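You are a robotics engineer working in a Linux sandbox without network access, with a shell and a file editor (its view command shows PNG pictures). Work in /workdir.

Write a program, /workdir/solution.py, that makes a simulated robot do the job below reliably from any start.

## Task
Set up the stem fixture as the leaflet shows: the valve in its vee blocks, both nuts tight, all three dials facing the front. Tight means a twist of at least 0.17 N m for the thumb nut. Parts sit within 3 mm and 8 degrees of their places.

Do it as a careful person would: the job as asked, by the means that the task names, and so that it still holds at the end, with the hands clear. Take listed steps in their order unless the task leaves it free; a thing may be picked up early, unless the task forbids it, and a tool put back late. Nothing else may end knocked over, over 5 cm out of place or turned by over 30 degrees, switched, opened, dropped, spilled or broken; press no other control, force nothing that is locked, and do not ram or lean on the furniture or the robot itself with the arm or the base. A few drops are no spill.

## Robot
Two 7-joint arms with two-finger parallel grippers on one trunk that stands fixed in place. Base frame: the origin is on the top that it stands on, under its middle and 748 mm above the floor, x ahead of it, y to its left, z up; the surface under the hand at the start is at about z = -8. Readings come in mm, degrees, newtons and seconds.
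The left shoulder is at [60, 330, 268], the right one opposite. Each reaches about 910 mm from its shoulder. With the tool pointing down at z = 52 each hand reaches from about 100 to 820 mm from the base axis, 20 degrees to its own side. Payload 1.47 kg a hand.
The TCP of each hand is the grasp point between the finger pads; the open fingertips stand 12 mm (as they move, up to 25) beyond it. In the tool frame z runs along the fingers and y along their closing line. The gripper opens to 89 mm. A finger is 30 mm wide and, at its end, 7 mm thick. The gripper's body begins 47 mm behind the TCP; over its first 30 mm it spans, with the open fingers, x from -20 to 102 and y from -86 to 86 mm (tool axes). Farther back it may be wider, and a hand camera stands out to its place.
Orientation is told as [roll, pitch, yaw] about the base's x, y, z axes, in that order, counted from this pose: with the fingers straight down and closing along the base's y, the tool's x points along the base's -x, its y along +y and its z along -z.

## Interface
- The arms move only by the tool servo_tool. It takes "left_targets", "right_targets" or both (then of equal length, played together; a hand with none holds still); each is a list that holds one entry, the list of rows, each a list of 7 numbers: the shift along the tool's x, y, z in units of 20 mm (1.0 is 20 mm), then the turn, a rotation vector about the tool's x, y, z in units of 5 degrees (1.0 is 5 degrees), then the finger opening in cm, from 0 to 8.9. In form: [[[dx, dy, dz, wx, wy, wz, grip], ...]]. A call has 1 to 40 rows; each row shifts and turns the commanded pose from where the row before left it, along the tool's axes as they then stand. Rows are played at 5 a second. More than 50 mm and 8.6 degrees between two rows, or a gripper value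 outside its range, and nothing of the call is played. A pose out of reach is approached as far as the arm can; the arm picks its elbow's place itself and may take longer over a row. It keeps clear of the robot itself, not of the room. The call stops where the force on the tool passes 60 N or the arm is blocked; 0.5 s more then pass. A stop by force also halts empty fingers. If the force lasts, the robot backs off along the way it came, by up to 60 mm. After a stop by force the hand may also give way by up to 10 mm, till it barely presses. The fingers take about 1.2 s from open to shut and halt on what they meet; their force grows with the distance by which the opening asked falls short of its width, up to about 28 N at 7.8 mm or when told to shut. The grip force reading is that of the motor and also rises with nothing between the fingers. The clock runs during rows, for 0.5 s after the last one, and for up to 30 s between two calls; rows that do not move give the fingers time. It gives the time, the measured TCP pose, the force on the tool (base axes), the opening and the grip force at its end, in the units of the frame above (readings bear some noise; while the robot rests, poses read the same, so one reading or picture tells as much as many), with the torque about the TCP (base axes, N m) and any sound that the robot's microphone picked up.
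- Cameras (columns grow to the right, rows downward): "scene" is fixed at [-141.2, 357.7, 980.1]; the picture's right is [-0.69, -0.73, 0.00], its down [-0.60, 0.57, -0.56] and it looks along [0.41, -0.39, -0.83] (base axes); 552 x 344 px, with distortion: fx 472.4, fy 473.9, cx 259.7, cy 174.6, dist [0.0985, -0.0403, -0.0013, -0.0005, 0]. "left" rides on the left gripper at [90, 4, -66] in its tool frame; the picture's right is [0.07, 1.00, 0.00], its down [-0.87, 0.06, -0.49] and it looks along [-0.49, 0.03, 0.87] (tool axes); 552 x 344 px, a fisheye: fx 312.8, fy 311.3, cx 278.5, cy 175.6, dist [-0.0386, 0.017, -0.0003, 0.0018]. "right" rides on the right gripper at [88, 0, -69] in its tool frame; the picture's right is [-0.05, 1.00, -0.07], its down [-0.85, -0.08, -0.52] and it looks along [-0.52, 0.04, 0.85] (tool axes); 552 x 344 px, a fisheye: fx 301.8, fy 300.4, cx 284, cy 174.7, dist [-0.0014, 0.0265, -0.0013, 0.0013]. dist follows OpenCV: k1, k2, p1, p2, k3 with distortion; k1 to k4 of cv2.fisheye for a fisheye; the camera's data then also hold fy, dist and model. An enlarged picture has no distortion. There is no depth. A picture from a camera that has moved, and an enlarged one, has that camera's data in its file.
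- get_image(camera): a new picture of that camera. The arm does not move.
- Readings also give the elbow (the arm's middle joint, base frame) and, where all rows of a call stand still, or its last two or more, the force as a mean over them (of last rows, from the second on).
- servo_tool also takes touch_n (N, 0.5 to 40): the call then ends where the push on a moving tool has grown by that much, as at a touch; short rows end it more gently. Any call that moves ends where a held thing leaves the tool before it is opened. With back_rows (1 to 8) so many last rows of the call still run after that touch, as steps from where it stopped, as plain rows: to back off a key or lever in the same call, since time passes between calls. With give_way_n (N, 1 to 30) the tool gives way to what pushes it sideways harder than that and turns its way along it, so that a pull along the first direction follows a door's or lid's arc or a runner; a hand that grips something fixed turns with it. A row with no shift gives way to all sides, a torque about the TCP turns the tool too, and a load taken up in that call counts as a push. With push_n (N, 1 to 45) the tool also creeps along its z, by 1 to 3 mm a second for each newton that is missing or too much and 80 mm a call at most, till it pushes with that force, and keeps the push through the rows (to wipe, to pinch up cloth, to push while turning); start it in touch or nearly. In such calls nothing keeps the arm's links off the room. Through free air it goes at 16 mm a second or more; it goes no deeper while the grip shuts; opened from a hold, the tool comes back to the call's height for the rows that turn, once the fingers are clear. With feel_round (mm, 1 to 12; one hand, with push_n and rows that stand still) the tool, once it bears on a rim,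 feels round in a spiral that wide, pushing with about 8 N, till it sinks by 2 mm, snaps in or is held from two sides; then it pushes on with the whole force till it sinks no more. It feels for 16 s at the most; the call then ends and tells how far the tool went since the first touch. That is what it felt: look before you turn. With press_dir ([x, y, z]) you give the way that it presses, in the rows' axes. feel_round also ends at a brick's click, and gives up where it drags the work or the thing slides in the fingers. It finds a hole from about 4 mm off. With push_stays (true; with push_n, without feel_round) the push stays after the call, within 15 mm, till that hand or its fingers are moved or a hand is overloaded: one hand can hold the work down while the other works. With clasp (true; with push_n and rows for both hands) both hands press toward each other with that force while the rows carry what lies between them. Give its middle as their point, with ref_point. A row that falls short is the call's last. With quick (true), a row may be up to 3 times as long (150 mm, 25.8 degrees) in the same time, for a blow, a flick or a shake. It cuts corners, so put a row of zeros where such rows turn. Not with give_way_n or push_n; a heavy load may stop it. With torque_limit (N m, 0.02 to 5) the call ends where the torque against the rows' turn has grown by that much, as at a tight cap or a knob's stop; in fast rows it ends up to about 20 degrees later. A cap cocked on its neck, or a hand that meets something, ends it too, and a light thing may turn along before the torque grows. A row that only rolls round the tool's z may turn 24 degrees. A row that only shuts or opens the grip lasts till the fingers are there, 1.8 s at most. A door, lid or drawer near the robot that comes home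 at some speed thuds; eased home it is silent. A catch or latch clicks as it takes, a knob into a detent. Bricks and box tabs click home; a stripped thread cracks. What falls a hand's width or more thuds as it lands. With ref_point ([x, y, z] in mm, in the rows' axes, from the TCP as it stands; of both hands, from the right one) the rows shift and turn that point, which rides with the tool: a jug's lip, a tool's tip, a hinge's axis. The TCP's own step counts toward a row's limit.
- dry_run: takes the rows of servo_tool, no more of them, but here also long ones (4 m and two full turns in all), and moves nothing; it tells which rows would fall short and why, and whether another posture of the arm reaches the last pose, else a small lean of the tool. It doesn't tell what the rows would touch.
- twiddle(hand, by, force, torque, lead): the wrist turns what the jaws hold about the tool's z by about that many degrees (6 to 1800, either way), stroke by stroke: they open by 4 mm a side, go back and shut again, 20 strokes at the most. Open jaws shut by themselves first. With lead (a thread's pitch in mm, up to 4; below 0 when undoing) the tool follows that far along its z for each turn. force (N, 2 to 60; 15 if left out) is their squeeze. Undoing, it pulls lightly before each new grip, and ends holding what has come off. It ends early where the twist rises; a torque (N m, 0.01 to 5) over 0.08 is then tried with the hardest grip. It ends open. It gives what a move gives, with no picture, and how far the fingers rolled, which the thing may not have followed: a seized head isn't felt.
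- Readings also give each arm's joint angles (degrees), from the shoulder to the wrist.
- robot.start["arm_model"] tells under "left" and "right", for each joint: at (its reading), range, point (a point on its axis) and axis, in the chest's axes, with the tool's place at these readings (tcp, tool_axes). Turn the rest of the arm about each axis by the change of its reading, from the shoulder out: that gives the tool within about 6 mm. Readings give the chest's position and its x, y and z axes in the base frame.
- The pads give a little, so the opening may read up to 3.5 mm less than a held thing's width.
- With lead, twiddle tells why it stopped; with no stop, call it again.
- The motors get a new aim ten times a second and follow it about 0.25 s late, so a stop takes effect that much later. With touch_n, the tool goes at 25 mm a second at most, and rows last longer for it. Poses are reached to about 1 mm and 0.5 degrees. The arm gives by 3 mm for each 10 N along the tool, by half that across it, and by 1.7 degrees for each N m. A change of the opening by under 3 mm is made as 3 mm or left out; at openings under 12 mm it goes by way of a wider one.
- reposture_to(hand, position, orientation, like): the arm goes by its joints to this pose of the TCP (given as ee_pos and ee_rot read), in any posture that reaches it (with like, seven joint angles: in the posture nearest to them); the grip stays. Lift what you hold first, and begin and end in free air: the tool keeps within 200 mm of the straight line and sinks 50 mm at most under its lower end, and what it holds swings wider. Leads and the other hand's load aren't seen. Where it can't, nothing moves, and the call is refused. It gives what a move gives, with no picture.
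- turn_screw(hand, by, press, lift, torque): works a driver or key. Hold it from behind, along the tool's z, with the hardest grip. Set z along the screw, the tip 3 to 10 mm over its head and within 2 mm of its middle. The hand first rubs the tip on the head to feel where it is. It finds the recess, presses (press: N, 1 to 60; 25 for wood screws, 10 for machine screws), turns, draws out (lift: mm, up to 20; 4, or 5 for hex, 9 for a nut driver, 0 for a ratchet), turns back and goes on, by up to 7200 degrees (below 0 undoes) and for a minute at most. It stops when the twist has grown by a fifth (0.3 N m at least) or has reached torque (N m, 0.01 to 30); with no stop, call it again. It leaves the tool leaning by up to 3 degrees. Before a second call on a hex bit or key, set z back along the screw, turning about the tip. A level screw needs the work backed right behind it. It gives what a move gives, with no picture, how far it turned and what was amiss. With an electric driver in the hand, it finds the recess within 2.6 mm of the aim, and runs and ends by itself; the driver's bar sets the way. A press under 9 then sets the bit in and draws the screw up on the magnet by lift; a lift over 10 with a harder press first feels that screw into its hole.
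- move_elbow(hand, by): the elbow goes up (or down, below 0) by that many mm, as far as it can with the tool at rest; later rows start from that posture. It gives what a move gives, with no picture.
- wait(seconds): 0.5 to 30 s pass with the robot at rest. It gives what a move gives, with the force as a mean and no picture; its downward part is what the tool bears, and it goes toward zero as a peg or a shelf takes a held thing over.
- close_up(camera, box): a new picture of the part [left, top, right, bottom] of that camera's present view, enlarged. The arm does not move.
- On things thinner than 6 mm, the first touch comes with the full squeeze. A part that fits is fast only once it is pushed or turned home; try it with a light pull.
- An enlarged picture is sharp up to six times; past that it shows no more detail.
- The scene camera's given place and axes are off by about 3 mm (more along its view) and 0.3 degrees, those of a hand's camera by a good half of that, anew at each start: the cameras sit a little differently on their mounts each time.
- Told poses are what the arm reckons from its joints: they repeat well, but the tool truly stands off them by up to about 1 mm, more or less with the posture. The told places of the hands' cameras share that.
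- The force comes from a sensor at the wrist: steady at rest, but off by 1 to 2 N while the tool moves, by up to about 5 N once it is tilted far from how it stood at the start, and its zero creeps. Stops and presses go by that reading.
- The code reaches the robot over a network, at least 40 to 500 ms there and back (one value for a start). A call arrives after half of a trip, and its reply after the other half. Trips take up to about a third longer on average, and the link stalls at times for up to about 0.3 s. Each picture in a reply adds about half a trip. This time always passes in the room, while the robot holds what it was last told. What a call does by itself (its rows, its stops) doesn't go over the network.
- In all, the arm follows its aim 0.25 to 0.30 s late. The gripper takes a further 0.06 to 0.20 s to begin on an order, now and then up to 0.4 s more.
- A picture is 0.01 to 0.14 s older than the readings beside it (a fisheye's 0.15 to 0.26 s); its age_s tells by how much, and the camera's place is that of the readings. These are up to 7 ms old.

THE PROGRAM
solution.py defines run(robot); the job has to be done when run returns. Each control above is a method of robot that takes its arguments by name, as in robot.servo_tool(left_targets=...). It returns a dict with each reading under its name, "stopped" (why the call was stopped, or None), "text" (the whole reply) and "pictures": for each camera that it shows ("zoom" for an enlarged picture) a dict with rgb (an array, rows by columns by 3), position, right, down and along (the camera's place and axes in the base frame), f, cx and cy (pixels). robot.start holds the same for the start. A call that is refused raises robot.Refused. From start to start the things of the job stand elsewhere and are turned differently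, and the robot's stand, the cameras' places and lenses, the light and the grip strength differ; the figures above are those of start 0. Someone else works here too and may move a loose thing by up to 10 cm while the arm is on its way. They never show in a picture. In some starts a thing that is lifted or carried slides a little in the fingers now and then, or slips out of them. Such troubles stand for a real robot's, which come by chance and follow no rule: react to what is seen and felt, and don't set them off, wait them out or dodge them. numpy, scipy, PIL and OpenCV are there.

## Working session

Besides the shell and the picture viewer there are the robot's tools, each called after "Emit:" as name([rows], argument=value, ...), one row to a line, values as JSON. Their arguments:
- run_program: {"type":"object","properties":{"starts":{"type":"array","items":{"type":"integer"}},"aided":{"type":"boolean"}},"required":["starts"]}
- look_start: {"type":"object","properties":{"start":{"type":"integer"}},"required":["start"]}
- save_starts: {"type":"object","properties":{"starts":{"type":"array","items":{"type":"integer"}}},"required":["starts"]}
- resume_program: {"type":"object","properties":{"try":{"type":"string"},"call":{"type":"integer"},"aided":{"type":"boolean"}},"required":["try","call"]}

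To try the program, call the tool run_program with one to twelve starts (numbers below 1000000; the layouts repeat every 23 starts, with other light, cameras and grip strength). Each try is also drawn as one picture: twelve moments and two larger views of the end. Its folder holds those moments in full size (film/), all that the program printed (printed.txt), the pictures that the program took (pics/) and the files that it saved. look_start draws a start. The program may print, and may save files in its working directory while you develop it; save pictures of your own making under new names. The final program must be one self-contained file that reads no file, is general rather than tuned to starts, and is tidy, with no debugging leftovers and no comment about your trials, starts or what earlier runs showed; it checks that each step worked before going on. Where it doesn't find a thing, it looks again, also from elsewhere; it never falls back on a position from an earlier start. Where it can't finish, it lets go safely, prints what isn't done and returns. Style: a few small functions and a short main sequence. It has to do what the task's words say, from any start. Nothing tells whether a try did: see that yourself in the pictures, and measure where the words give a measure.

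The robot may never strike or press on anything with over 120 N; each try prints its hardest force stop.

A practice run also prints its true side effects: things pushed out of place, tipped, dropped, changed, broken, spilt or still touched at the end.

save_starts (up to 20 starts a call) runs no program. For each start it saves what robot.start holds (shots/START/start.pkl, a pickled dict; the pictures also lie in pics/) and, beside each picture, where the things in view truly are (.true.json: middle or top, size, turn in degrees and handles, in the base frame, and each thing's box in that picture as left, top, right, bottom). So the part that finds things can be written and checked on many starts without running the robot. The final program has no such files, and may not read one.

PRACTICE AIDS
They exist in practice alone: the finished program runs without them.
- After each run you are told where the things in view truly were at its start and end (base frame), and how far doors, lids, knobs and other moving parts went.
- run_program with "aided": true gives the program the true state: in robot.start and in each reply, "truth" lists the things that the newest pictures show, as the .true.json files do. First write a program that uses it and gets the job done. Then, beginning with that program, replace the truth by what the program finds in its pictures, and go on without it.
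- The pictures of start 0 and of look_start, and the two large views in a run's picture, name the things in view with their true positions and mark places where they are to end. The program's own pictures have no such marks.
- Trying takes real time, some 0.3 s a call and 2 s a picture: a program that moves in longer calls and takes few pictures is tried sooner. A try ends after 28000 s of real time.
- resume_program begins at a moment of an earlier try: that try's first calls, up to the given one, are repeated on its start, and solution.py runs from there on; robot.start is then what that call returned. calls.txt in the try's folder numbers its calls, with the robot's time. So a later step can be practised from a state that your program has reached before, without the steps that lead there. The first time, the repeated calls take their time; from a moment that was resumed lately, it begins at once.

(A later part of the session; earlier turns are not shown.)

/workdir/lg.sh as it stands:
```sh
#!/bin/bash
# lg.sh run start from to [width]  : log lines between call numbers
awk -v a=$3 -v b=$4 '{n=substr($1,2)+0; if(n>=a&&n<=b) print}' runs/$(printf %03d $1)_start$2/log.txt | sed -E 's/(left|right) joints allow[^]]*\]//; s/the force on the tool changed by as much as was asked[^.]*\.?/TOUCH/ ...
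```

```bash
cd /workdir && ./lg.sh 27 68 407 460 | cut -c1-240
```

```text
[407] pic 83 right [312.2 -66.3 36.8] 51 f 825
[407] refine seat 0.65 shift [0.9 -0.1 0.3] turn [0.2 -0.2 -3.1]
[407] check_seat [pillar(312.2 -66.3 36.8|x33 z0/-74)] -> None
[407] STEP 6 pillar 105.0
[407] plan_move [pillar(64.9 -40.6 17.8|x-0 z0/-33) <(48, 4, 4)> <(48,)>] -> [8.48 pillar(64.9 -40.6 17.8|x-0 z0/-33) right 18.44 (64.9 -54.7 31.6|x-90 z165/90) (329.2 -288.4 50.7|x-57 z165/123)] cpu 1.2
[407] plan_move [pillar(64.9 -40.6 17.8|x-0 z0/-33) <(48, 4, 4)> <(48,)>] -> [8.48 pillar(64.9 -40.6 17.8|x-0 z0/-33) right 18.44 (64.9 -54.7 31.6|x-90 z165/90) (329.2 -288.4 50.7|x-57 z165/123)] cpu 1.2
[407] free_spot [pillar(64.9 -40.6 17.8|x-0 z0/-33)] -> [280. 80. -7.1]
[407] plan_move [pillar(64.9 -40.6 17.8|x-0 z0/-33) <(48, 4, 4)> [0.00 0.00 0.00 0.00 0.00 0.00]] -> [6.24 pillar(64.9 -40.6 17.8|x-0 z0/-33) left 18.44 (64.9 -51.9 40.7|x-90 z165/90) (285.6 70.2 40.7|x-60 z165/120)] cpu 1.1
[407] plan_move [pillar(280.0 80.0 17.8|x30 z0/69) <(48, 4, 4)> <(48,)>] -> [1.13 pillar(280.0 80.0 17.8|x30 z0/69) right 18.44 (280.0 80.0 30.8|x60 z180/-120) (321.6 -276.5 49.8|x123 z180/106)]
[407] free_spot [pillar(64.9 -40.6 17.8|x-0 z0/-33)] -> [280. 80. -7.1]
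[407] plan_move [pillar(64.9 -40.6 17.8|x-0 z0/-33) <(48, 4, 4)> [0.00 0.00 0.00 0.00 0.00 0.00]] -> [6.24 pillar(64.9 -40.6 17.8|x-0 z0/-33) left 18.44 (64.9 -51.9 40.7|x-90 z165/90) (285.6 70.2 40.7|x-60 z165/120)] cpu 1.0
[409] . r 23 [161.2 -602.8 327.2] [0 0 -170] F [0.2 0.1 0. ] w 88.0 
[409] err [1.8 -0.4 -0.9]
[410] dry left hand would fall short: row 16 (row 16: the arm would meet the robot's body; short by 20.0 mm and 0.0 degrees; no clear posture reaches the last pose from here; it does with the tool turned by [0.0, 29.0, 8.0] degrees about th
[410] free_spot [pillar(64.9 -40.6 17.8|x-0 z0/-33)] -> [280. 80. -7.1]
[410] plan_move [pillar(64.9 -40.6 17.8|x-0 z0/-33) <(48, 4, 4)> [0.00 0.00 0.00 0.00 0.00 0.00]] -> [7.54 pillar(64.9 -40.6 17.8|x-0 z0/-33) right 18.44 (64.9 -51.9 40.7|x-90 z165/90) (285.6 89.8 40.7|x60 z165/-120)] cpu 1.1
[411] dry right hand would fall short: row 14 (row 14: the arm would meet the robot's body; short by 22.0 mm and 0.0 degrees; no clear posture reaches the last pose from here; it does with the tool turned by [0.0, 29.0, 8.0] degrees about t
[411] free_spot [pillar(64.9 -40.6 17.8|x-0 z0/-33)] -> [280. 80. -7.1]
[411] plan_move [pillar(64.9 -40.6 17.8|x-0 z0/-33) <(48, 4, 4)> [0.00 0.00 0.00 0.00 0.00 0.00]] -> [9.04 pillar(64.9 -40.6 17.8|x-0 z0/-33) left 18.44 (64.9 -51.9 40.7|x-90 z165/90) (285.6 70.2 40.7|x-60 z165/120)] cpu 1.0
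[412] dry left hand would fall short: row 16 (row 16: the arm would meet the robot's body; short by 20.0 mm and 0.0 degrees; no clear posture reaches the last pose from here; it does with the tool turned by [0.0, 29.0, 8.0] degrees about th
[412] free_spot [pillar(64.9 -40.6 17.8|x-0 z0/-33)] -> [280. 80. -7.1]
[412] plan_move [pillar(64.9 -40.6 17.8|x-0 z0/-33) <(48, 4, 4)> [0.00 0.00 0.00 0.00 0.00 0.00]] -> [9.12 pillar(64.9 -40.6 17.8|x-0 z0/-33) right 18.44 (64.9 -52.7 43.6|x90 z165/90) (274.0 69.5 43.6|x60 z165/60)] cpu 1.0
[413] dry right hand would fall short: row 14 (row 14: the arm would meet the robot's body; short by 19.0 mm and 0.0 degrees; no clear posture reaches the last pose from here; it does with the tool turned by [0.0, 29.0, 8.0] degrees about t
[413] free_spot [pillar(64.9 -40.6 17.8|x-0 z0/-33)] -> [280. 80. -7.1]
[413] plan_move [pillar(64.9 -40.6 17.8|x-0 z0/-33) <(48, 4, 4)> [0.00 0.00 0.00 0.00 0.00 0.00]] -> [10.53 pillar(64.9 -40.6 17.8|x-0 z0/-33) right 18.44 (68.7 -55.0 34.5|x-75 z165/105) (287.4 92.8 34.5|x60 z165/-120)] cpu 1.0
[414] dry right hand would fall short: row 14 (row 14: the arm would meet the robot's body; short by 20.0 mm and 0.0 degrees; another posture of the arm reaches the last pose)
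[414] free_spot [pillar(64.9 -40.6 17.8|x-0 z0/-33)] -> [280. 80. -7.1]
[414] plan_move [pillar(64.9 -40.6 17.8|x-0 z0/-33) <(48, 4, 4)> [0.00 0.00 0.00 0.00 0.00 0.00]] -> [11.20 pillar(64.9 -40.6 17.8|x-0 z0/-33) left 18.44 (64.9 -56.6 45.5|x-90 z150/90) (293.9 72.0 45.5|x-30 z150/150)] cpu 1.0
[415] dry left hand would fall short: row 14, 15, 16 (row 14: the arm would meet the other arm; short by 11.0 mm and 1.0 degrees; no clear posture reaches the last pose from here; it does with the tool turned by [0.0, 13.0, 7.0] degrees abo
[415] free_spot [pillar(64.9 -40.6 17.8|x-0 z0/-33)] -> [280. 80. -7.1]
[415] plan_move [pillar(64.9 -40.6 17.8|x-0 z0/-33) <(48, 4, 4)> [0.00 0.00 0.00 0.00 0.00 0.00]] -> [12.11 pillar(64.9 -40.6 17.8|x-0 z0/-33) left 18.44 (64.9 -56.6 45.5|x90 z150/90) (264.0 80.0 45.5|x-0 z150/-0)] cpu 1.1
[416] dry left hand would fall short: row 14, 15, 16 (row 14: the arm would meet the other arm; short by 12.0 mm and 2.0 degrees; no clear posture reaches the last pose from here; it does with the tool turned by [0.0, 13.0, 7.0] degrees abo
[416] free_spot [pillar(64.9 -40.6 17.8|x-0 z0/-33)] -> [280. 80. -7.1]
[416] plan_move [pillar(64.9 -40.6 17.8|x-0 z0/-33) <(48, 4, 4)> [0.00 0.00 0.00 0.00 0.00 0.00]] -> [12.48 pillar(64.9 -40.6 17.8|x-0 z0/-33) left 18.44 (68.7 -55.0 34.5|x-75 z165/105) (287.4 67.2 34.5|x-60 z165/120)] cpu 1.1
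[417] dry left hand would fall short: row 16 (row 16: the arm would meet the robot's body; short by 22.0 mm and 0.0 degrees; another posture of the arm reaches the last pose)
[417] free_spot [pillar(64.9 -40.6 17.8|x-0 z0/-33)] -> [280. 80. -7.1]
[417] plan_move [pillar(64.9 -40.6 17.8|x-0 z0/-33) <(48, 4, 4)> [0.00 0.00 0.00 0.00 0.00 0.00]] -> [12.61 pillar(64.9 -40.6 17.8|x-0 z0/-33) right 18.44 (64.9 -52.7 43.6|x90 z165/90) (274.0 69.5 43.6|x60 z165/60)] cpu 1.2
[418] dry right hand would fall short: row 14 (row 14: the arm would meet the robot's body; short by 19.0 mm and 0.0 degrees; no clear posture reaches the last pose from here; it does with the tool turned by [0.0, 29.0, 8.0] degrees about t
[418] free_spot [pillar(64.9 -40.6 17.8|x-0 z0/-33)] -> [280. 80. -7.1]
[418] plan_move [pillar(64.9 -40.6 17.8|x-0 z0/-33) <(48, 4, 4)> [0.00 0.00 0.00 0.00 0.00 0.00]] -> [13.82 pillar(64.9 -40.6 17.8|x-0 z0/-33) right 18.44 (69.2 -57.0 32.5|x-75 z157/105) (288.4 94.6 32.5|x60 z157/-120)] cpu 1.2
[419] dry right hand would fall short: row 14 (row 14: joint 4, 7 at its end (1 is at the shoulder); short by 85.0 mm and 0.0 degrees; another posture of the arm reaches the last pose)
[419] free_spot [pillar(64.9 -40.6 17.8|x-0 z0/-33)] -> [280. 80. -7.1]
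[419] plan_move [pillar(64.9 -40.6 17.8|x-0 z0/-33) <(48, 4, 4)> [0.00 0.00 0.00 0.00 0.00 0.00]] -> [14.77 pillar(64.9 -40.6 17.8|x-0 z0/-33) left 18.44 (69.7 -58.7 30.1|x-75 z150/105) (296.2 70.7 30.1|x-30 z150/150)] cpu 1.2
[420] dry left hand would fall short: row 15, 16 (row 15: the arm would meet the other arm; short by 36.0 mm and 3.0 degrees; another posture of the arm reaches the last pose)
[420] free_spot [pillar(64.9 -40.6 17.8|x-0 z0/-33)] -> [280. 80. -7.1]
[420] plan_move [pillar(64.9 -40.6 17.8|x-0 z0/-33) <(48, 4, 4)> [0.00 0.00 0.00 0.00 0.00 0.00]] -> [15.24 pillar(64.9 -40.6 17.8|x-0 z0/-33) left 18.44 (64.9 -52.7 43.6|x90 z165/90) (267.9 80.0 43.6|x-0 z165/-0)] cpu 1.3
[421] dry left hand would fall short: row 16 (row 16: the arm would meet the robot's body; short by 22.0 mm and 0.0 degrees; no clear posture reaches the last pose from here; it does with the tool turned by [0.0, 29.0, 8.0] degrees about th
[421] free_spot [pillar(64.9 -40.6 17.8|x-0 z0/-33)] -> [280. 80. -7.1]
[421] plan_shove [pillar(64.9 -40.6 17.8|x-0 z0/-33)] -> [inf None None 0.00 None None] cpu 2.3
[421] MISHAP the pillar cannot be gripped
[423] . l 22 [95.4 7.3 334.5] [0 20 60] F [-0.4 -0.5 0.3] w 88.0 
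[423] err [-2.1 -0.1 1.2]
[424] . l move_elbow {'by': 300} [95.9 7.6 334.2] [0 20 60] F [-0.6 -0.3 0.4] w 88.0 left hand out of reach, approached as far as the arm can: row 1
[426] pic 84 left [64.9 -40.6 -7.1] 240 f 429
[427] pic 85 left [64.8 -42.7 10.9] 72 f 1489
[427] small end stop True [0.46 (65.2 -41.4 11.6|x0 z0/-53)]
[427] small pillar True [0.71 (65.1 -41.0 17.8|x-0 z0/-117)]
[427] note_small [v85 [64.8 -42.7 10.9] 0.50] -> 0.71
[427] plan_move [pillar(65.1 -41.0 17.8|x-0 z0/-117) <(48, 4, 4)> <(48,)>] -> [16.60 pillar(65.1 -41.0 17.8|x-0 z0/-117) right 18.44 (65.1 -52.3 40.7|x90 z165/90) (327.7 -286.1 59.7|x123 z165/123)] cpu 1.2
[427] plan_move [pillar(65.1 -41.0 17.8|x-0 z0/-117) <(48, 4, 4)> <(48,)>] -> [16.60 pillar(65.1 -41.0 17.8|x-0 z0/-117) right 18.44 (65.1 -52.3 40.7|x90 z165/90) (327.7 -286.1 59.7|x123 z165/123)] cpu 1.2
[427] free_spot [pillar(65.1 -41.0 17.8|x-0 z0/-117)] -> [280. 80. -7.1]
[427] plan_move [pillar(65.1 -41.0 17.8|x-0 z0/-117) <(48, 4, 4)> [0.00 0.00 0.00 0.00 0.00 0.00]] -> [15.39 pillar(65.1 -41.0 17.8|x-0 z0/-117) left 18.44 (69.8 -58.8 39.6|x105 z150/105) (261.7 80.0 39.6|x-0 z150/-0)] cpu 1.1
[427] plan_move [pillar(280.0 80.0 17.8|x-105 z0/179) <(48, 4, 4)> <(48,)>] -> [1.28 pillar(280.0 80.0 17.8|x-105 z0/179) right 18.44 (280.0 80.0 30.8|x60 z180/-102) (321.6 -276.5 49.8|x123 z180/106)]
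[427] plan_move [pillar(65.1 -41.0 17.8|x-0 z0/-117) <(48, 4, 4)> <(48,)>] -> [16.60 pillar(65.1 -41.0 17.8|x-0 z0/-117) right 18.44 (65.1 -52.3 40.7|x90 z165/90) (327.7 -286.1 59.7|x123 z165/123)] cpu 1.2
[429] . l 22 [157.1 602.5 327.1] [0 0 170] F [-0.3 -0.3 0.6] w 88.0 
[429] err [-2.3 -0.1 -1. ]
[430] . l move_elbow {'by': 300} [157.9 602.6 326.6] [0 0 170] F [-0.3 -0.9 0.2] w 88.0 left hand out of reach, approached as far as the arm can: row 1
[431] dry right hand would fall short: row 14 (row 14: the arm would meet the robot's body; short by 22.0 mm and 0.0 degrees; no clear posture reaches the last pose from here; it does with the tool turned by [0.0, 29.0, 8.0] degrees about t
[431] plan_move [pillar(65.1 -41.0 17.8|x-0 z0/-117) <(48, 4, 4)> <(48,)>] -> [17.20 pillar(65.1 -41.0 17.8|x-0 z0/-117) right 18.44 (69.4 -57.3 45.5|x-75 z157/105) (330.7 -290.8 64.5|x-57 z157/123)] cpu 1.3
[432] dry right hand would fall short: row 14 (row 14: joint 4, 7 at its end (1 is at the shoulder); short by 76.0 mm and 0.0 degrees; another posture of the arm reaches the last pose)
[432] plan_move [pillar(65.1 -41.0 17.8|x-0 z0/-117) <(48, 4, 4)> <(48,)>] -> [18.30 pillar(65.1 -41.0 17.8|x-0 z0/-117) left 18.44 (69.8 -58.8 39.6|x105 z150/105) (320.8 -258.2 58.6|x-87 z150/-87)] cpu 1.3
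[433] dry left hand would fall short: row 15, 16 (row 15: the arm would meet the other arm; short by 31.0 mm and 7.0 degrees; another posture of the arm reaches the last pose)
[433] plan_move [pillar(65.1 -41.0 17.8|x-0 z0/-117) <(48, 4, 4)> <(48,)>] -> [19.26 pillar(65.1 -41.0 17.8|x-0 z0/-117) right 18.44 (69.7 -58.3 34.8|x105 z157/105) (331.2 -291.6 53.8|x123 z157/123)] cpu 1.2
[437] . r 22 [69.1 -58.7 140.1] [0 22 -75] F [-0.7 -0.2 -0.3] w 88.0 
[437] err [-0.6 -0.4 0.9]
[439] pic 86 right [65.1 -41. 17.8] 51 f 1146
[439] track [(65.1 -41.0 17.8|x-0 z0/-117) [v86] [8 8 0.30 0.01 0.01 8] 10 False] -> [0.48 (65.4 -41.3 17.8|x0 z0/-113)]
[439] small pillar True [0.39 (65.4 -41.3 17.8|x0 z0/133)]
[439] confirm [pillar(65.4 -41.3 17.8|x0 z0/-113) [v86]] -> None
[440] . r 1 [70. -59.2 140. ] [0 22 -75] F [-0.5 -0.1 -0.3] w 27.9 
[441] . r 1 [69.8 -58.6 134.7] [0 22 -75] F [-0.6 -0.3 -0.3] w 27.9 
[442] . r 26 {'touch_n': 4} [69.8 -58.7 133.7] [0 22 -75] F [-0.4 -0.3 -0.2] w 27.9 right hand out of reach, approached as far as the arm can: row 2 (row 2: the arm would meet the robot's body; short by 4.0 mm and 0.0 degrees)
[443] . r 1 [69.8 -58.6 133.8] [0 22 -75] F [-0.5 -0.3 -0.3] w 27.9 
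[444] . r 5 [68.9 -58.1 188.8] [0 23 -75] F [-0.5 -0.3 -0.4] w 27.9 
[444] err [-1.1 0.5 0.1]
[445] . r 1 [68.9 -58.1 188.7] [0 23 -75] F [-0.5 -0.2 -0.4] w 87.6 
[445] MISHAP the fingers did not get hold of the pillar
[445] plan_move [pillar(65.4 -41.3 17.8|x-0 z0/-91) <(48, 4, 4)> <(48,)>] -> [19.61 pillar(65.4 -41.3 17.8|x-0 z0/-91) left 18.44 (70.4 -60.1 43.2|x105 z142/105) (320.8 -257.1 62.2|x-87 z143/-87)] cpu 1.3
[445] plan_move [pillar(65.4 -41.3 17.8|x-0 z0/-91) <(48, 4, 4)> <(48,)>] -> [19.61 pillar(65.4 -41.3 17.8|x-0 z0/-91) left 18.44 (70.4 -60.1 43.2|x105 z142/105) (320.8 -257.1 62.2|x-87 z143/-87)] cpu 1.3
[445] free_spot [pillar(65.4 -41.3 17.8|x-0 z0/-91)] -> [280. 80. -7.1]
[445] plan_move [pillar(65.4 -41.3 17.8|x-0 z0/-91) <(48, 4, 4)> [0.00 0.00 0.00 0.00 0.00 0.00]] -> [15.65 pillar(65.4 -41.3 17.8|x-0 z0/-91) left 18.44 (70.4 -60.1 43.2|x-75 z142/105) (299.5 80.0 43.2|x-0 z142/180)] cpu 1.2
[445] plan_move [pillar(280.0 80.0 17.8|x75 z0/146) <(48, 4, 4)> <(48,)>] -> [1.13 pillar(280.0 80.0 17.8|x75 z0/146) right 18.44 (280.0 80.0 30.8|x60 z180/-93) (321.6 -276.5 49.8|x123 z180/106)]
[445] free_spot [pillar(65.4 -41.3 17.8|x-0 z0/-91)] -> [280. 80. -7.1]
[445] plan_move [pillar(65.4 -41.3 17.8|x-0 z0/-91) <(48, 4, 4)> [0.00 0.00 0.00 0.00 0.00 0.00]] -> [15.65 pillar(65.4 -41.3 17.8|x-0 z0/-91) left 18.44 (70.4 -60.1 43.2|x-75 z142/105) (299.5 80.0 43.2|x-0 z142/180)] cpu 1.2
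[447] . r 21 [158.9 -603. 327. ] [0 0 -170] F [0.1 0.1 0.1] w 87.6 
[447] err [-0.5 -0.6 -1.1]
[448] dry left hand would fall short: row 15, 16 (row 15: the arm would meet the other arm; short by 15.0 mm and 1.0 degrees; no clear posture reaches the last pose from here; it does with the tool turned by [-12.0, 5.0, 6.0] degrees about 
[448] free_spot [pillar(65.4 -41.3 17.8|x-0 z0/-91)] -> [280. 80. -7.1]
[448] plan_move [pillar(65.4 -41.3 17.8|x-0 z0/-91) <(48, 4, 4)> [0.00 0.00 0.00 0.00 0.00 0.00]] -> [17.79 pillar(65.4 -41.3 17.8|x-0 z0/-91) left 18.44 (70.4 -60.1 43.2|x105 z142/105) (260.5 80.0 43.2|x-0 z142/-0)] cpu 1.2
[449] dry left hand would fall short: row 15, 16 (row 15: the arm would meet the other arm; short by 20.0 mm and 4.0 degrees; no clear posture reaches the last pose from here; it does with the tool turned by [-3.0, 12.0, 9.0] degrees about 
[449] free_spot [pillar(65.4 -41.3 17.8|x-0 z0/-91)] -> [280. 80. -7.1]
[449] plan_move [pillar(65.4 -41.3 17.8|x-0 z0/-91) <(48, 4, 4)> [0.00 0.00 0.00 0.00 0.00 0.00]] -> [19.25 pillar(65.4 -41.3 17.8|x-0 z0/-91) left 18.44 (70.4 -60.1 43.2|x-75 z142/105) (299.5 80.0 43.2|x-0 z142/180)] cpu 1.2
[450] dry left hand would fall short: row 15, 16 (row 15: the arm would meet the other arm; short by 15.0 mm and 1.0 degrees; no clear posture reaches the last pose from here; it does with the tool turned by [-12.0, 5.0, 6.0] degrees about 
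[450] free_spot [pillar(65.4 -41.3 17.8|x-0 z0/-91)] -> [280. 80. -7.1]
[450] plan_move [pillar(65.4 -41.3 17.8|x-0 z0/-91) <(48, 4, 4)> [0.00 0.00 0.00 0.00 0.00 0.00]] -> [19.34 pillar(65.4 -41.3 17.8|x-0 z0/-91) left 18.44 (65.4 -53.4 43.6|x90 z165/90) (267.9 80.0 43.6|x-0 z165/-0)] cpu 1.2
[451] dry left hand would fall short: row 16 (row 16: the arm would meet the robot's body; short by 18.0 mm and 0.0 degrees; no clear posture reaches the last pose from here; it does with the tool turned by [0.0, 29.0, 8.0] degrees about th
[451] free_spot [pillar(65.4 -41.3 17.8|x-0 z0/-91)] -> [280. 80. -7.1]
[451] plan_move [pillar(65.4 -41.3 17.8|x-0 z0/-91) <(48, 4, 4)> [0.00 0.00 0.00 0.00 0.00 0.00]] -> [19.67 pillar(65.4 -41.3 17.8|x-0 z0/-91) right 18.44 (65.4 -57.0 29.7|x-90 z157/90) (287.9 93.6 29.7|x60 z157/-120)] cpu 1.3
[452] dry right hand would fall short: row 14 (row 14: the arm would meet the robot's body; short by 110.0 mm and 0.0 degrees; no clear posture reaches the last pose from here)
[452] free_spot [pillar(65.4 -41.3 17.8|x-0 z0/-91)] -> [280. 80. -7.1]
[452] plan_move [pillar(65.4 -41.3 17.8|x-0 z0/-91) <(48, 4, 4)> [0.00 0.00 0.00 0.00 0.00 0.00]] -> [21.72 pillar(65.4 -41.3 17.8|x-0 z0/-91) left 18.44 (70.4 -60.1 43.2|x105 z142/105) (260.5 80.0 43.2|x-0 z142/-0)] cpu 1.2
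[453] dry left hand would fall short: row 15, 16 (row 15: the arm would meet the other arm; short by 20.0 mm and 4.0 degrees; no clear posture reaches the last pose from here; it does with the tool turned by [-3.0, 12.0, 9.0] degrees about 
[453] free_spot [pillar(65.4 -41.3 17.8|x-0 z0/-91)] -> [280. 80. -7.1]
[453] plan_move [pillar(65.4 -41.3 17.8|x-0 z0/-91) <(48, 4, 4)> [0.00 0.00 0.00 0.00 0.00 0.00]] -> [inf None None 0.00 None None] cpu 1.3
[453] free_spot [pillar(65.4 -41.3 17.8|x-0 z0/-91)] -> [280. 80. -7.1]
[453] plan_shove [pillar(65.4 -41.3 17.8|x-0 z0/-91)] -> [inf None None 0.00 None None] cpu 2.4
[453] MISHAP the pillar cannot be gripped
[455] . l 22 [98.6 7.4 336.6] [0 20 60] F [-0.3 -0.3 0.3] w 88.0 
[455] err [0.6 0.6 3.3]
[456] . l move_elbow {'by': 300} [99. 7.5 336.2] [0 20 60] F [-0.3 -0.3 -0.1] w 88.0 left hand out of reach, approached as far as the arm can: row 1
[458] pic 87 left [65.4 -41.3 -7.1] 240 f 430
[459] pic 88 left [65.9 -42.9 10.9] 72 f 1487
[459] small end stop True [0.44 (64.9 -41.5 11.6|x-0 z0/-84)]
[459] small pillar True [0.71 (65.1 -41.1 17.8|x-0 z0/-127)]
[459] note_small [v88 [65.9 -42.9 10.9] 0.50] -> 0.71
[459] plan_move [pillar(65.1 -41.1 17.8|x-0 z0/-127) <(48, 4, 4)> <(48,)>] -> [inf None None 0.00 None None] cpu 1.4
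[459] plan_move [pillar(65.1 -41.1 17.8|x-0 z0/-127) <(48, 4, 4)> <(48,)>] -> [inf None None 0.00 None None] cpu 1.4
[459] free_spot [pillar(65.1 -41.1 17.8|x-0 z0/-127)] -> [280. 80. -7.1]
[459] plan_move [pillar(65.1 -41.1 17.8|x-0 z0/-127) <(48, 4, 4)> [0.00 0.00 0.00 0.00 0.00 0.00]] -> [inf None None 0.00 None None] cpu 1.2
[459] plan_move [pillar(65.1 -41.1 17.8|x-0 z0/-127) <(48, 4, 4)> <(48,)>] -> [inf None None 0.00 None None] cpu 1.4
[459] free_spot [pillar(65.1 -41.1 17.8|x-0 z0/-127)] -> [280. 80. -7.1]
[459] plan_move [pillar(65.1 -41.1 17.8|x-0 z0/-127) <(48, 4, 4)> [0.00 0.00 0.00 0.00 0.00 0.00]] -> [inf None None 0.00 None None] cpu 1.2
[459] free_spot [pillar(65.1 -41.1 17.8|x-0 z0/-127)] -> [280. 80. -7.1]
[459] plan_shove [pillar(65.1 -41.1 17.8|x-0 z0/-127)] -> [inf None None 0.00 None None] cpu 2.2
[459] MISHAP the pillar cannot be gripped
```

```bash
cd /workdir && cat src/a_geom.py src/b_kit.py
```

```text
"""Sets up the stem fixture: finds the parts with the hand cameras and fits them in the leaflet's order.

Lengths are in mm and angles in degrees; a pose is a 4 x 4 matrix in the base frame.
"""
from contextlib import suppress
from copy import copy
from dataclasses import dataclass
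from functools import cached_property, lru_cache
from itertools import product

import cv2
import numpy as np
from numpy.lib.stride_tricks import sliding_window_view
from numpy.linalg import inv, norm
from scipy.spatial import ConvexHull
from scipy.spatial.transform import Rotation

# ---------------------------------------------------------------- poses

X, Y, Z = np.eye(3)


def shift(x, y, z):
    pose = np.eye(4)
    pose[:3, 3] = x, y, z
    return pose


def turn(vector):
    pose = np.eye(4)
    pose[:3, :3] = cv2.Rodrigues(np.radians(np.asarray(vector, float)))[0]
    return pose


def grown(share):
    return np.diag([1 + share] * 3 + [1])


def nudge(step):
    """The pose that shifts by step[:3] and turns by the rotation vector step[3:6]."""
    return shift(*step[:3]) @ turn(step[3:6])


def moved_to(pose, point):
    return shift(*(point - pose[:3, 3])) @ pose


def apply(pose, points):
    return np.asarray(points) @ pose[:3, :3].T + pose[:3, 3]


def apply_each(poses, point):
    return poses[:, :3, :3] @ point + poses[:, :3, 3]


def rotation_vector(pose):
    return Rotation.from_matrix(pose[..., :3, :3]).as_rotvec(degrees=True)


def unit(vector):
    return vector / (norm(vector, axis=-1, keepdims=True) + 1e-12)


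def angle(a, b):
    return np.degrees(np.arccos(np.clip((unit(a) * unit(b)).sum(-1), -1, 1)))


def bearing(vector):
    return np.degrees(np.arctan2(vector[..., 1], vector[..., 0]))


def distance(a, b):
    return norm(a[:3, 3] - b[:3, 3])


def swing(a, b):
    """The least turn that takes direction a to direction b."""
    return turn(unit(np.cross(a, b)) * angle(a, b))


def spins(count, span=360):
    return np.array([turn(Z * span * k / count) for k in range(count)])


# ---------------------------------------------------------------- shapes

def box(xs, ys, zs):
    return np.array(list(product(xs, ys, zs)), float)


def lathe(profile, pose=np.eye(4), sides=32):
    """Corners of a solid turned about z from (radius, height) pairs."""
    a = np.linspace(0, 2 * np.pi, sides, endpoint=False)
    return apply(pose, np.vstack([np.c_[r * np.cos(a), r * np.sin(a), np.full(sides, h)] for r, h in profile]))


def surface_samples(hull, pitch):
    """Points spread evenly over a convex hull, each with its outward normal."""
    corners = hull.points[hull.simplices]
    areas = norm(np.cross(corners[:, 1] - corners[:, 0], corners[:, 2] - corners[:, 0]), axis=1) / 2
    random = np.random.default_rng(0)
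    faces = random.choice(len(areas), int(5 * hull.area / pitch ** 2) + 1, p=areas / areas.sum())
    points = np.einsum('nk,nkd->nd', random.dirichlet([1, 1, 1], len(faces)), corners[faces])
    kept = np.unique(np.round(points / pitch), axis=0, return_index=True)[1]
    return np.c_[points, hull.equations[faces, :3]][kept]


def edge_samples(a, b, normals, pitch):
    """Rows of (point, tangent, the normals of both faces) along the edge from a to b."""
    count = int(np.ceil(norm(b - a) / pitch))
    return [[a + (b - a) * (k + .5) / count, (b - a) / count, *normals] for k in range(count)]


def hull_edges(hull, pitch):
    samples = []
    for face, others in enumerate(hull.neighbors):
        for corner, other in enumerate(others):
            normals = hull.equations[[face, other], :3]
            if face < other and normals[0] @ normals[1] < .9999:
                samples += edge_samples(*hull.points[np.delete(hull.simplices[face], corner)], normals, pitch)
    return np.array(samples)


def loop_edges(loop, pitch):
    normal = unit(np.cross(loop[1] - loop[0], loop[2] - loop[1]))
    sides = zip(loop, np.roll(loop, -1, 0))
    return np.array([row for a, b in sides for row in edge_samples(a, b, [normal, normal], pitch)])


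class Shape:
    """Convex solids, each of one tone, with marks (rims of holes, labels) as loops on their faces."""

    def __init__(self, solids, marks=(), scale=1.):
        self.tones = [tone for tone, _ in solids]
        self.solids = [corners * scale for _, corners in solids]
        self.corners = np.vstack(self.solids)
        self.middle = (self.corners.min(0) + self.corners.max(0)) / 2
        self.radius = norm(self.corners - self.middle, axis=1).max()
        self.hulls = [ConvexHull(corners) for corners in self.solids]
        self.planes = [np.unique(hull.equations.round(5), axis=0) for hull in self.hulls]
        self.marks = [loop * scale for loop in marks]

    def outside(self, points, but=None):
        """How far points lie outside the solids (a lower bound)."""
        gaps = [(points @ p[:, :3].T + p[:, 3]).max(1) for k, p in enumerate(self.planes) if k != but]
        return np.min(gaps, 0) if gaps else np.ones(len(points))

    @cached_property
    def edges(self):
        rows = [hull_edges(hull, self.radius / 18) for hull in self.hulls]
        rows = np.vstack([r[self.outside(r[:, 0], but=k) > .05] for k, r in enumerate(rows)])
        creased = angle(rows[:, 2], rows[:, 3]) > 35
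        rows = np.vstack([rows] + [loop_edges(loop, self.radius / 18) for loop in self.marks])
        return *rows.transpose(1, 0, 2).copy(), np.r_[creased, np.ones(len(rows) - len(creased), bool)]

    @cached_property
    def patches(self):
        """A few rows of (point, normal, number of the solid) on the outer surface."""
        pitch = np.sqrt(sum(hull.area for hull in self.hulls) / 160)
        rows = [surface_samples(hull, pitch) for hull in self.hulls]
        return np.vstack([np.insert(r, 6, k, 1)[self.outside(r[:, :3], but=k) > .05] for k, r in enumerate(rows)])

    @cached_property
    def skin(self):
        """Points all over the surface, closer together on the small solids."""
        pitches = [np.clip(np.sqrt(hull.area) / 16, 3, 9) for hull in self.hulls]
        return np.vstack([self.corners] + [surface_samples(h, p)[:, :3] for h, p in zip(self.hulls, pitches)])

    def hides(self, points, eye):
        hidden = np.zeros(len(points), bool)
        for planes in self.planes:
            near = points @ planes[:, :3].T + planes[:, 3] + .2
            far = planes[:, :3] @ eye + planes[:, 3] + .2
            cut = near / (near - far + 1e-9)
            hidden |= np.where(near > far, cut, 0).max(1, initial=0) < np.where(near > far, 1, cut).min(1, initial=1)
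        return hidden

    def outline(self, eye):
        """Points and tangents of the edges that an eye sees."""
        points, tangents, left, right, creased = self.edges
        front = [np.einsum('nd,nd->n', eye - points, normals) > 0 for normals in (left, right)]
        drawn = np.flatnonzero((front[0] != front[1]) | (creased & front[0]))
        drawn = drawn[~self.hides(points[drawn], eye)]
        return points[drawn], tangents[drawn]


@dataclass(eq=False)
class Thing:
    name: str
    shape: Shape
    pose: np.ndarray
    fixed: bool = False

    @property
    def middle(self):
        return apply(self.pose, self.shape.middle)


def hidden(thing, points, eye):
    back = inv(thing.pose)
    return thing.shape.hides(apply(back, points), apply(back, eye))


# ---------------------------------------------------------------- the kit, at scale 1
# The plate's x runs to the right and its y to the back as seen from the front, the side with the label.
# A dial's z runs up its stem and it faces along its -y. The valve's head lies along its z.

PLATE_TOP, PIN_TOP, STOP_PIN_TOP, STUD_TOP = 19., 29.7, 42.3, 97.3
STUDS, STOP_PINS, VEE_PINS, GAUGE_HOLES = (-105., 105.), (-78.9, 67.7), (-43., 43.), (0., -43., 43.)
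BRIDGE_TOP = PLATE_TOP + 49.7 + 11.4
SAME, ON_SIDE, UPSIDE_DOWN, LEANING = np.eye(4), turn(90 * Y), turn(180 * Y), turn(60 * X)


def ring(radius, height, pose=SAME):
    return lathe([(radius, height)], pose)


def pin(x, y, radius, top, chamfer):
    return 'steel', lathe([(radius, PLATE_TOP), (radius, top - chamfer), (radius - chamfer, top)], shift(x, y, 0), 16)


def rod(*profile):
    return 'steel', lathe(profile, sides=16)


def vee_half(side):
    section = (0, -15.8), (19.6, -15.8), (19.6, 15.8), (9.1, 15.8), (0, 6.8)
    return 'blue', np.array([(x, side * y, z) for x in (-9.4, 9.4) for y, z in section])


DRAWINGS = {
    'plate': ([('iron', np.vstack([box([-126.6, 126.6], [-47, 47], [5.5, 17.1]),
                                   box([-124.7, 124.7], [-45.1, 45.1], [PLATE_TOP])]))]
              + [pin(x, 0, 3.7, STUD_TOP, .9) for x in STUDS] + [pin(x, 0, 3.7, STOP_PIN_TOP, .6) for x in STOP_PINS]
              + [pin(x, y, 2.25, PIN_TOP, .6) for x in VEE_PINS for y in (-12.15, 12.15)]
              + [('dark', lathe([(4.4, 0), (4.4, 22)], shift(x, y, 0), 12))
                 for x in (-116.4, 116.4) for y in (-36.6, 36.6)],
              [np.array([[-42, -47, 6.5], [42, -47, 6.5], [42, -47, 15], [-42, -47, 15]])]),
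    'tray': ([('wood', box([-102.5, 102.5], [-106, 106], [0, 7.5])), ('wood', box([-94, 94], [53, 79.7], [7.5, 47]))]
             + [('wood', lathe([(2.8, 7.5), (2.8, 15)], shift(x, -13.5, 0), 12)) for x in (-70.3, 0, 70.3)]
             + [('wood', np.array([(x + dx, -74.2 + side * y, z) for dx in (-5, 5)
                                   for y, z in ((0, 7.5), (13, 7.5), (13, 33), (9.5, 33), (0, 23.5))]))
                for x in (-40, 46) for side in (-1, 1)],
             [ring(4.7, 47, shift(x, 66.2, 0)) for x in (-70.3, 0, 70.3)]),
    'leaflet': ([('paper', np.vstack([apply(LEANING, box([-202, 202], [0, 289], [0])), box([-190, 190], [190], [0])]))], []),
    'foot': ([('iron', box([-86.5, 82.5], [-68.5, 68.5], [-8, 0]))], []),
    'hand': ([('dark', lathe([(100, 25), (100, -330)], sides=12))], []),
    'work': ([('iron', box([-120, 120], [-22, 22], [0, 130])), ('table', box([-1200, 1200], [-1200, 1200], [-40, 0]))], []),
    'wall': ([('paper', box([-1200, 1200], [255, 700], [0, 1500]))], []),
    'vee block': ([vee_half(-1), vee_half(1)], [ring(3.9, 15.8, shift(0, y, 0) @ UPSIDE_DOWN) for y in (-12.15, 12.15)]),
    'end stop': ([('steel', lathe([(9.4, -18.65), (9.4, 17.5), (8.3, 18.65)]))],
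                 [ring(9.4, z * side, pose) for z, side, pose in ((5.9, 1, SAME), (7.3, -1, UPSIDE_DOWN))]
                 + [ring(5.3, 18.65, UPSIDE_DOWN)]),
    'valve': ([('green', lathe([(3.1, 1.2), (3.1, 10)], sides=16)), rod((3, -63), (3, 1.2)), rod((3, 10), (3, 49)),
               rod((3, 49), (7.3, 56.2)), ('steel', lathe([(7.3, 56.2), (15.8, 61.2), (15.8, 63)]))],
              [ring(3.1, z * side, pose) for z in (1.2, 10) for side, pose in ((1, SAME), (-1, UPSIDE_DOWN))]),
    'pillar': ([('dark', lathe([(8.8, -24.85), (9.35, -24.35), (9.35, 24.35), (8.8, 24.85)]))],
               [ring(5.4, 24.85, pose) for pose in (SAME, UPSIDE_DOWN)]),
    'bridge': ([('red', box([-118.4, 118.4], [-14.8, 14.8], [-5.7, 5.7]))],
               [ring(5.4 if x in STUDS else 7.8, 5.7, shift(x, 0, 0) @ pose)
                for x in STUDS + GAUGE_HOLES for pose in (SAME, UPSIDE_DOWN)]),
    'nut': ([('steel', lathe([(12.2, -1.9), (11.65, 7.15)])), ('steel', lathe([(7.8, -7.15), (7.8, -1.9)]))],
            [ring(5.05, 7.15, pose) for pose in (SAME, UPSIDE_DOWN)]),
    'bush': ([('brass', lathe([(10.3, 1.7), (10.3, 9), (9.8, 9.5)])), ('brass', lathe([(6.3, -9.5), (6.4, 1.7)]))],
             [ring(5.4, 9.5), ring(4.3, 9.5, UPSIDE_DOWN)]),
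    'dial': ([('case', lathe([(17.65, -8.8), (17.65, 5.5)], turn(90 * X))),
              ('face', lathe([(18.9, 5.5), (18.9, 7.9), (17.9, 8.9)], turn(90 * X))),
              rod((2.9, 17), (2.9, 25.2)), rod((6.4, -17.6), (6.4, -22.2)),
              rod((3.65, -22.2), (3.65, -43), (1.7, -46)), rod((1.7, -46), (1.7, -57.5), (.8, -60))],
             [ring(1.9, 8.9, turn(90 * X)), np.array([[.6, -8.9, 2], [.5, -8.9, 15], [-.5, -8.9, 15], [-.6, -8.9, 2]])]),
}
COUNTS = {'vee block': 2, 'end stop': 2, 'valve': 1, 'pillar': 2, 'bridge': 1, 'nut': 2, 'bush': 3, 'dial': 3}
SMALL = 'vee block', 'bush', 'nut', 'end stop', 'pillar', 'dial'
ROUND, SUPPORTS = ('end stop', 'valve', 'pillar', 'nut', 'bush'), ('plate', 'tray')

# How well a close picture of each part usually matches its drawing.
USUAL_MATCH = {'vee block': .8, 'end stop': .65, 'valve': .5, 'pillar': .68, 'bridge': .8, 'nut': .65, 'bush': .72, 'dial': .57}

# The ways in which a part can lie, from the handiest to the least handy.
RESTS = {
    'vee block': [SAME, ON_SIDE, turn(90 * X), UPSIDE_DOWN],
    'end stop': [SAME, ON_SIDE, UPSIDE_DOWN],
    'valve': [turn(84 * Y), ON_SIDE, UPSIDE_DOWN],
    'pillar': [SAME, ON_SIDE],
    'bridge': [SAME, turn(90 * X)],
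    'nut': [SAME, ON_SIDE, UPSIDE_DOWN, turn(52 * Y)],
    'bush': [SAME, ON_SIDE, UPSIDE_DOWN, turn(71 * Y)],
    'dial': [turn(75 * Y), turn(75 * Y) @ turn(180 * Z), turn(-90 * X), turn(90 * X)],
}

# The radii between which a part's top face is plain only if the part stands upright.
PLAIN_TOPS = {'nut': (6.5, 9.5), 'end stop': (2, 6.5)}

# Where a part can be gripped: a frame between the pads with its y along the closing line, the width,
# the half sizes of the patch that a pad can touch (along the frame's x and z), and the cost of choosing that grip.
ACROSS, ENDWISE = turn(90 * Z), turn(90 * X) @ spins(2)
GRIPS = {
    'vee block': [(ACROSS, 18.8, 15, 15, 0), (SAME, 39.2, 9, 15, .1)] + [(frame, 31.6, 9, 15, 3) for frame in ENDWISE],
    'end stop': [(SAME, 18.9, 0, 18, 0)] + [(frame, 37.3, 6, 6, 3) for frame in ENDWISE],
    'valve': [(shift(0, 0, z), 7, 0, 13, abs(z - 6) / 40) for z in (-6, 6, 16, 28)],
    'pillar': [(SAME, 18.4, 0, 24, 0), (ENDWISE[0], 49.7, 6, 6, 3)],
    'bridge': [(shift(x, 0, 0), 29.6, 15, 5.5, abs(x) / 30) for x in (-44, -22, 0, 22, 44)],
    'nut': [(shift(0, 0, 2.6), 23.6, 0, 4.5, 0)] + [(frame, 14.3, 6, 6, 3) for frame in ENDWISE],
    'bush': [(shift(0, 0, 5.5), 20.4, 0, 3.8, 0), (shift(0, 0, -3.9), 12.7, 0, 5.5, .3)]
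            + [(frame, 19, 5, 5, 3) for frame in ENDWISE],
    'dial': [(spin, 17.8, 11, 15, 0) for spin in spins(2)]
            + [(spin @ turn(skew * Y) @ ACROSS, 37.5, 8.8, 0, .2 + abs(skew) / 40)
               for skew in (0, -30, 30, -50, 50) for spin in spins(2)]
            + [(shift(0, 0, -40) @ spin, 7.4, 0, 3, 4) for spin in spins(12)],
}

# For turning a part at its place from straight above: the height of the fingertips on it, and its width there.
TURNING_GRIPS = {'nut': (-2.4, 23.6), 'dial': (13, 17.8)}


@lru_cache
def shape_of(name, scale):
    return Shape(*DRAWINGS[name], scale)


def symmetries(name):
    """The turns that leave a part looking the same."""
    turns = spins(24 if name in ROUND else 1 if name == 'dial' else 2)
    return np.vstack([turns, turns @ UPSIDE_DOWN]) if name in ('pillar', 'bridge') else turns


def resting_turns(name, handy):
    """The orientations in which to look for a part: the usual ones or the others."""
    rests = RESTS[name][:1] if handy else RESTS[name][1:]
    if name == 'dial':
        rests = RESTS[name] if handy else [SAME] + [turn(lean * Y) @ spin for lean in (70, 100) for spin in spins(8)]
    count, span = (15, 180) if name in ('vee block', 'pillar') else (30, 360)
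    return [spin @ rest for rest in rests for spin in spins(1 if name in ROUND and abs(rest[2, 2]) > .99 else count, span)]
```

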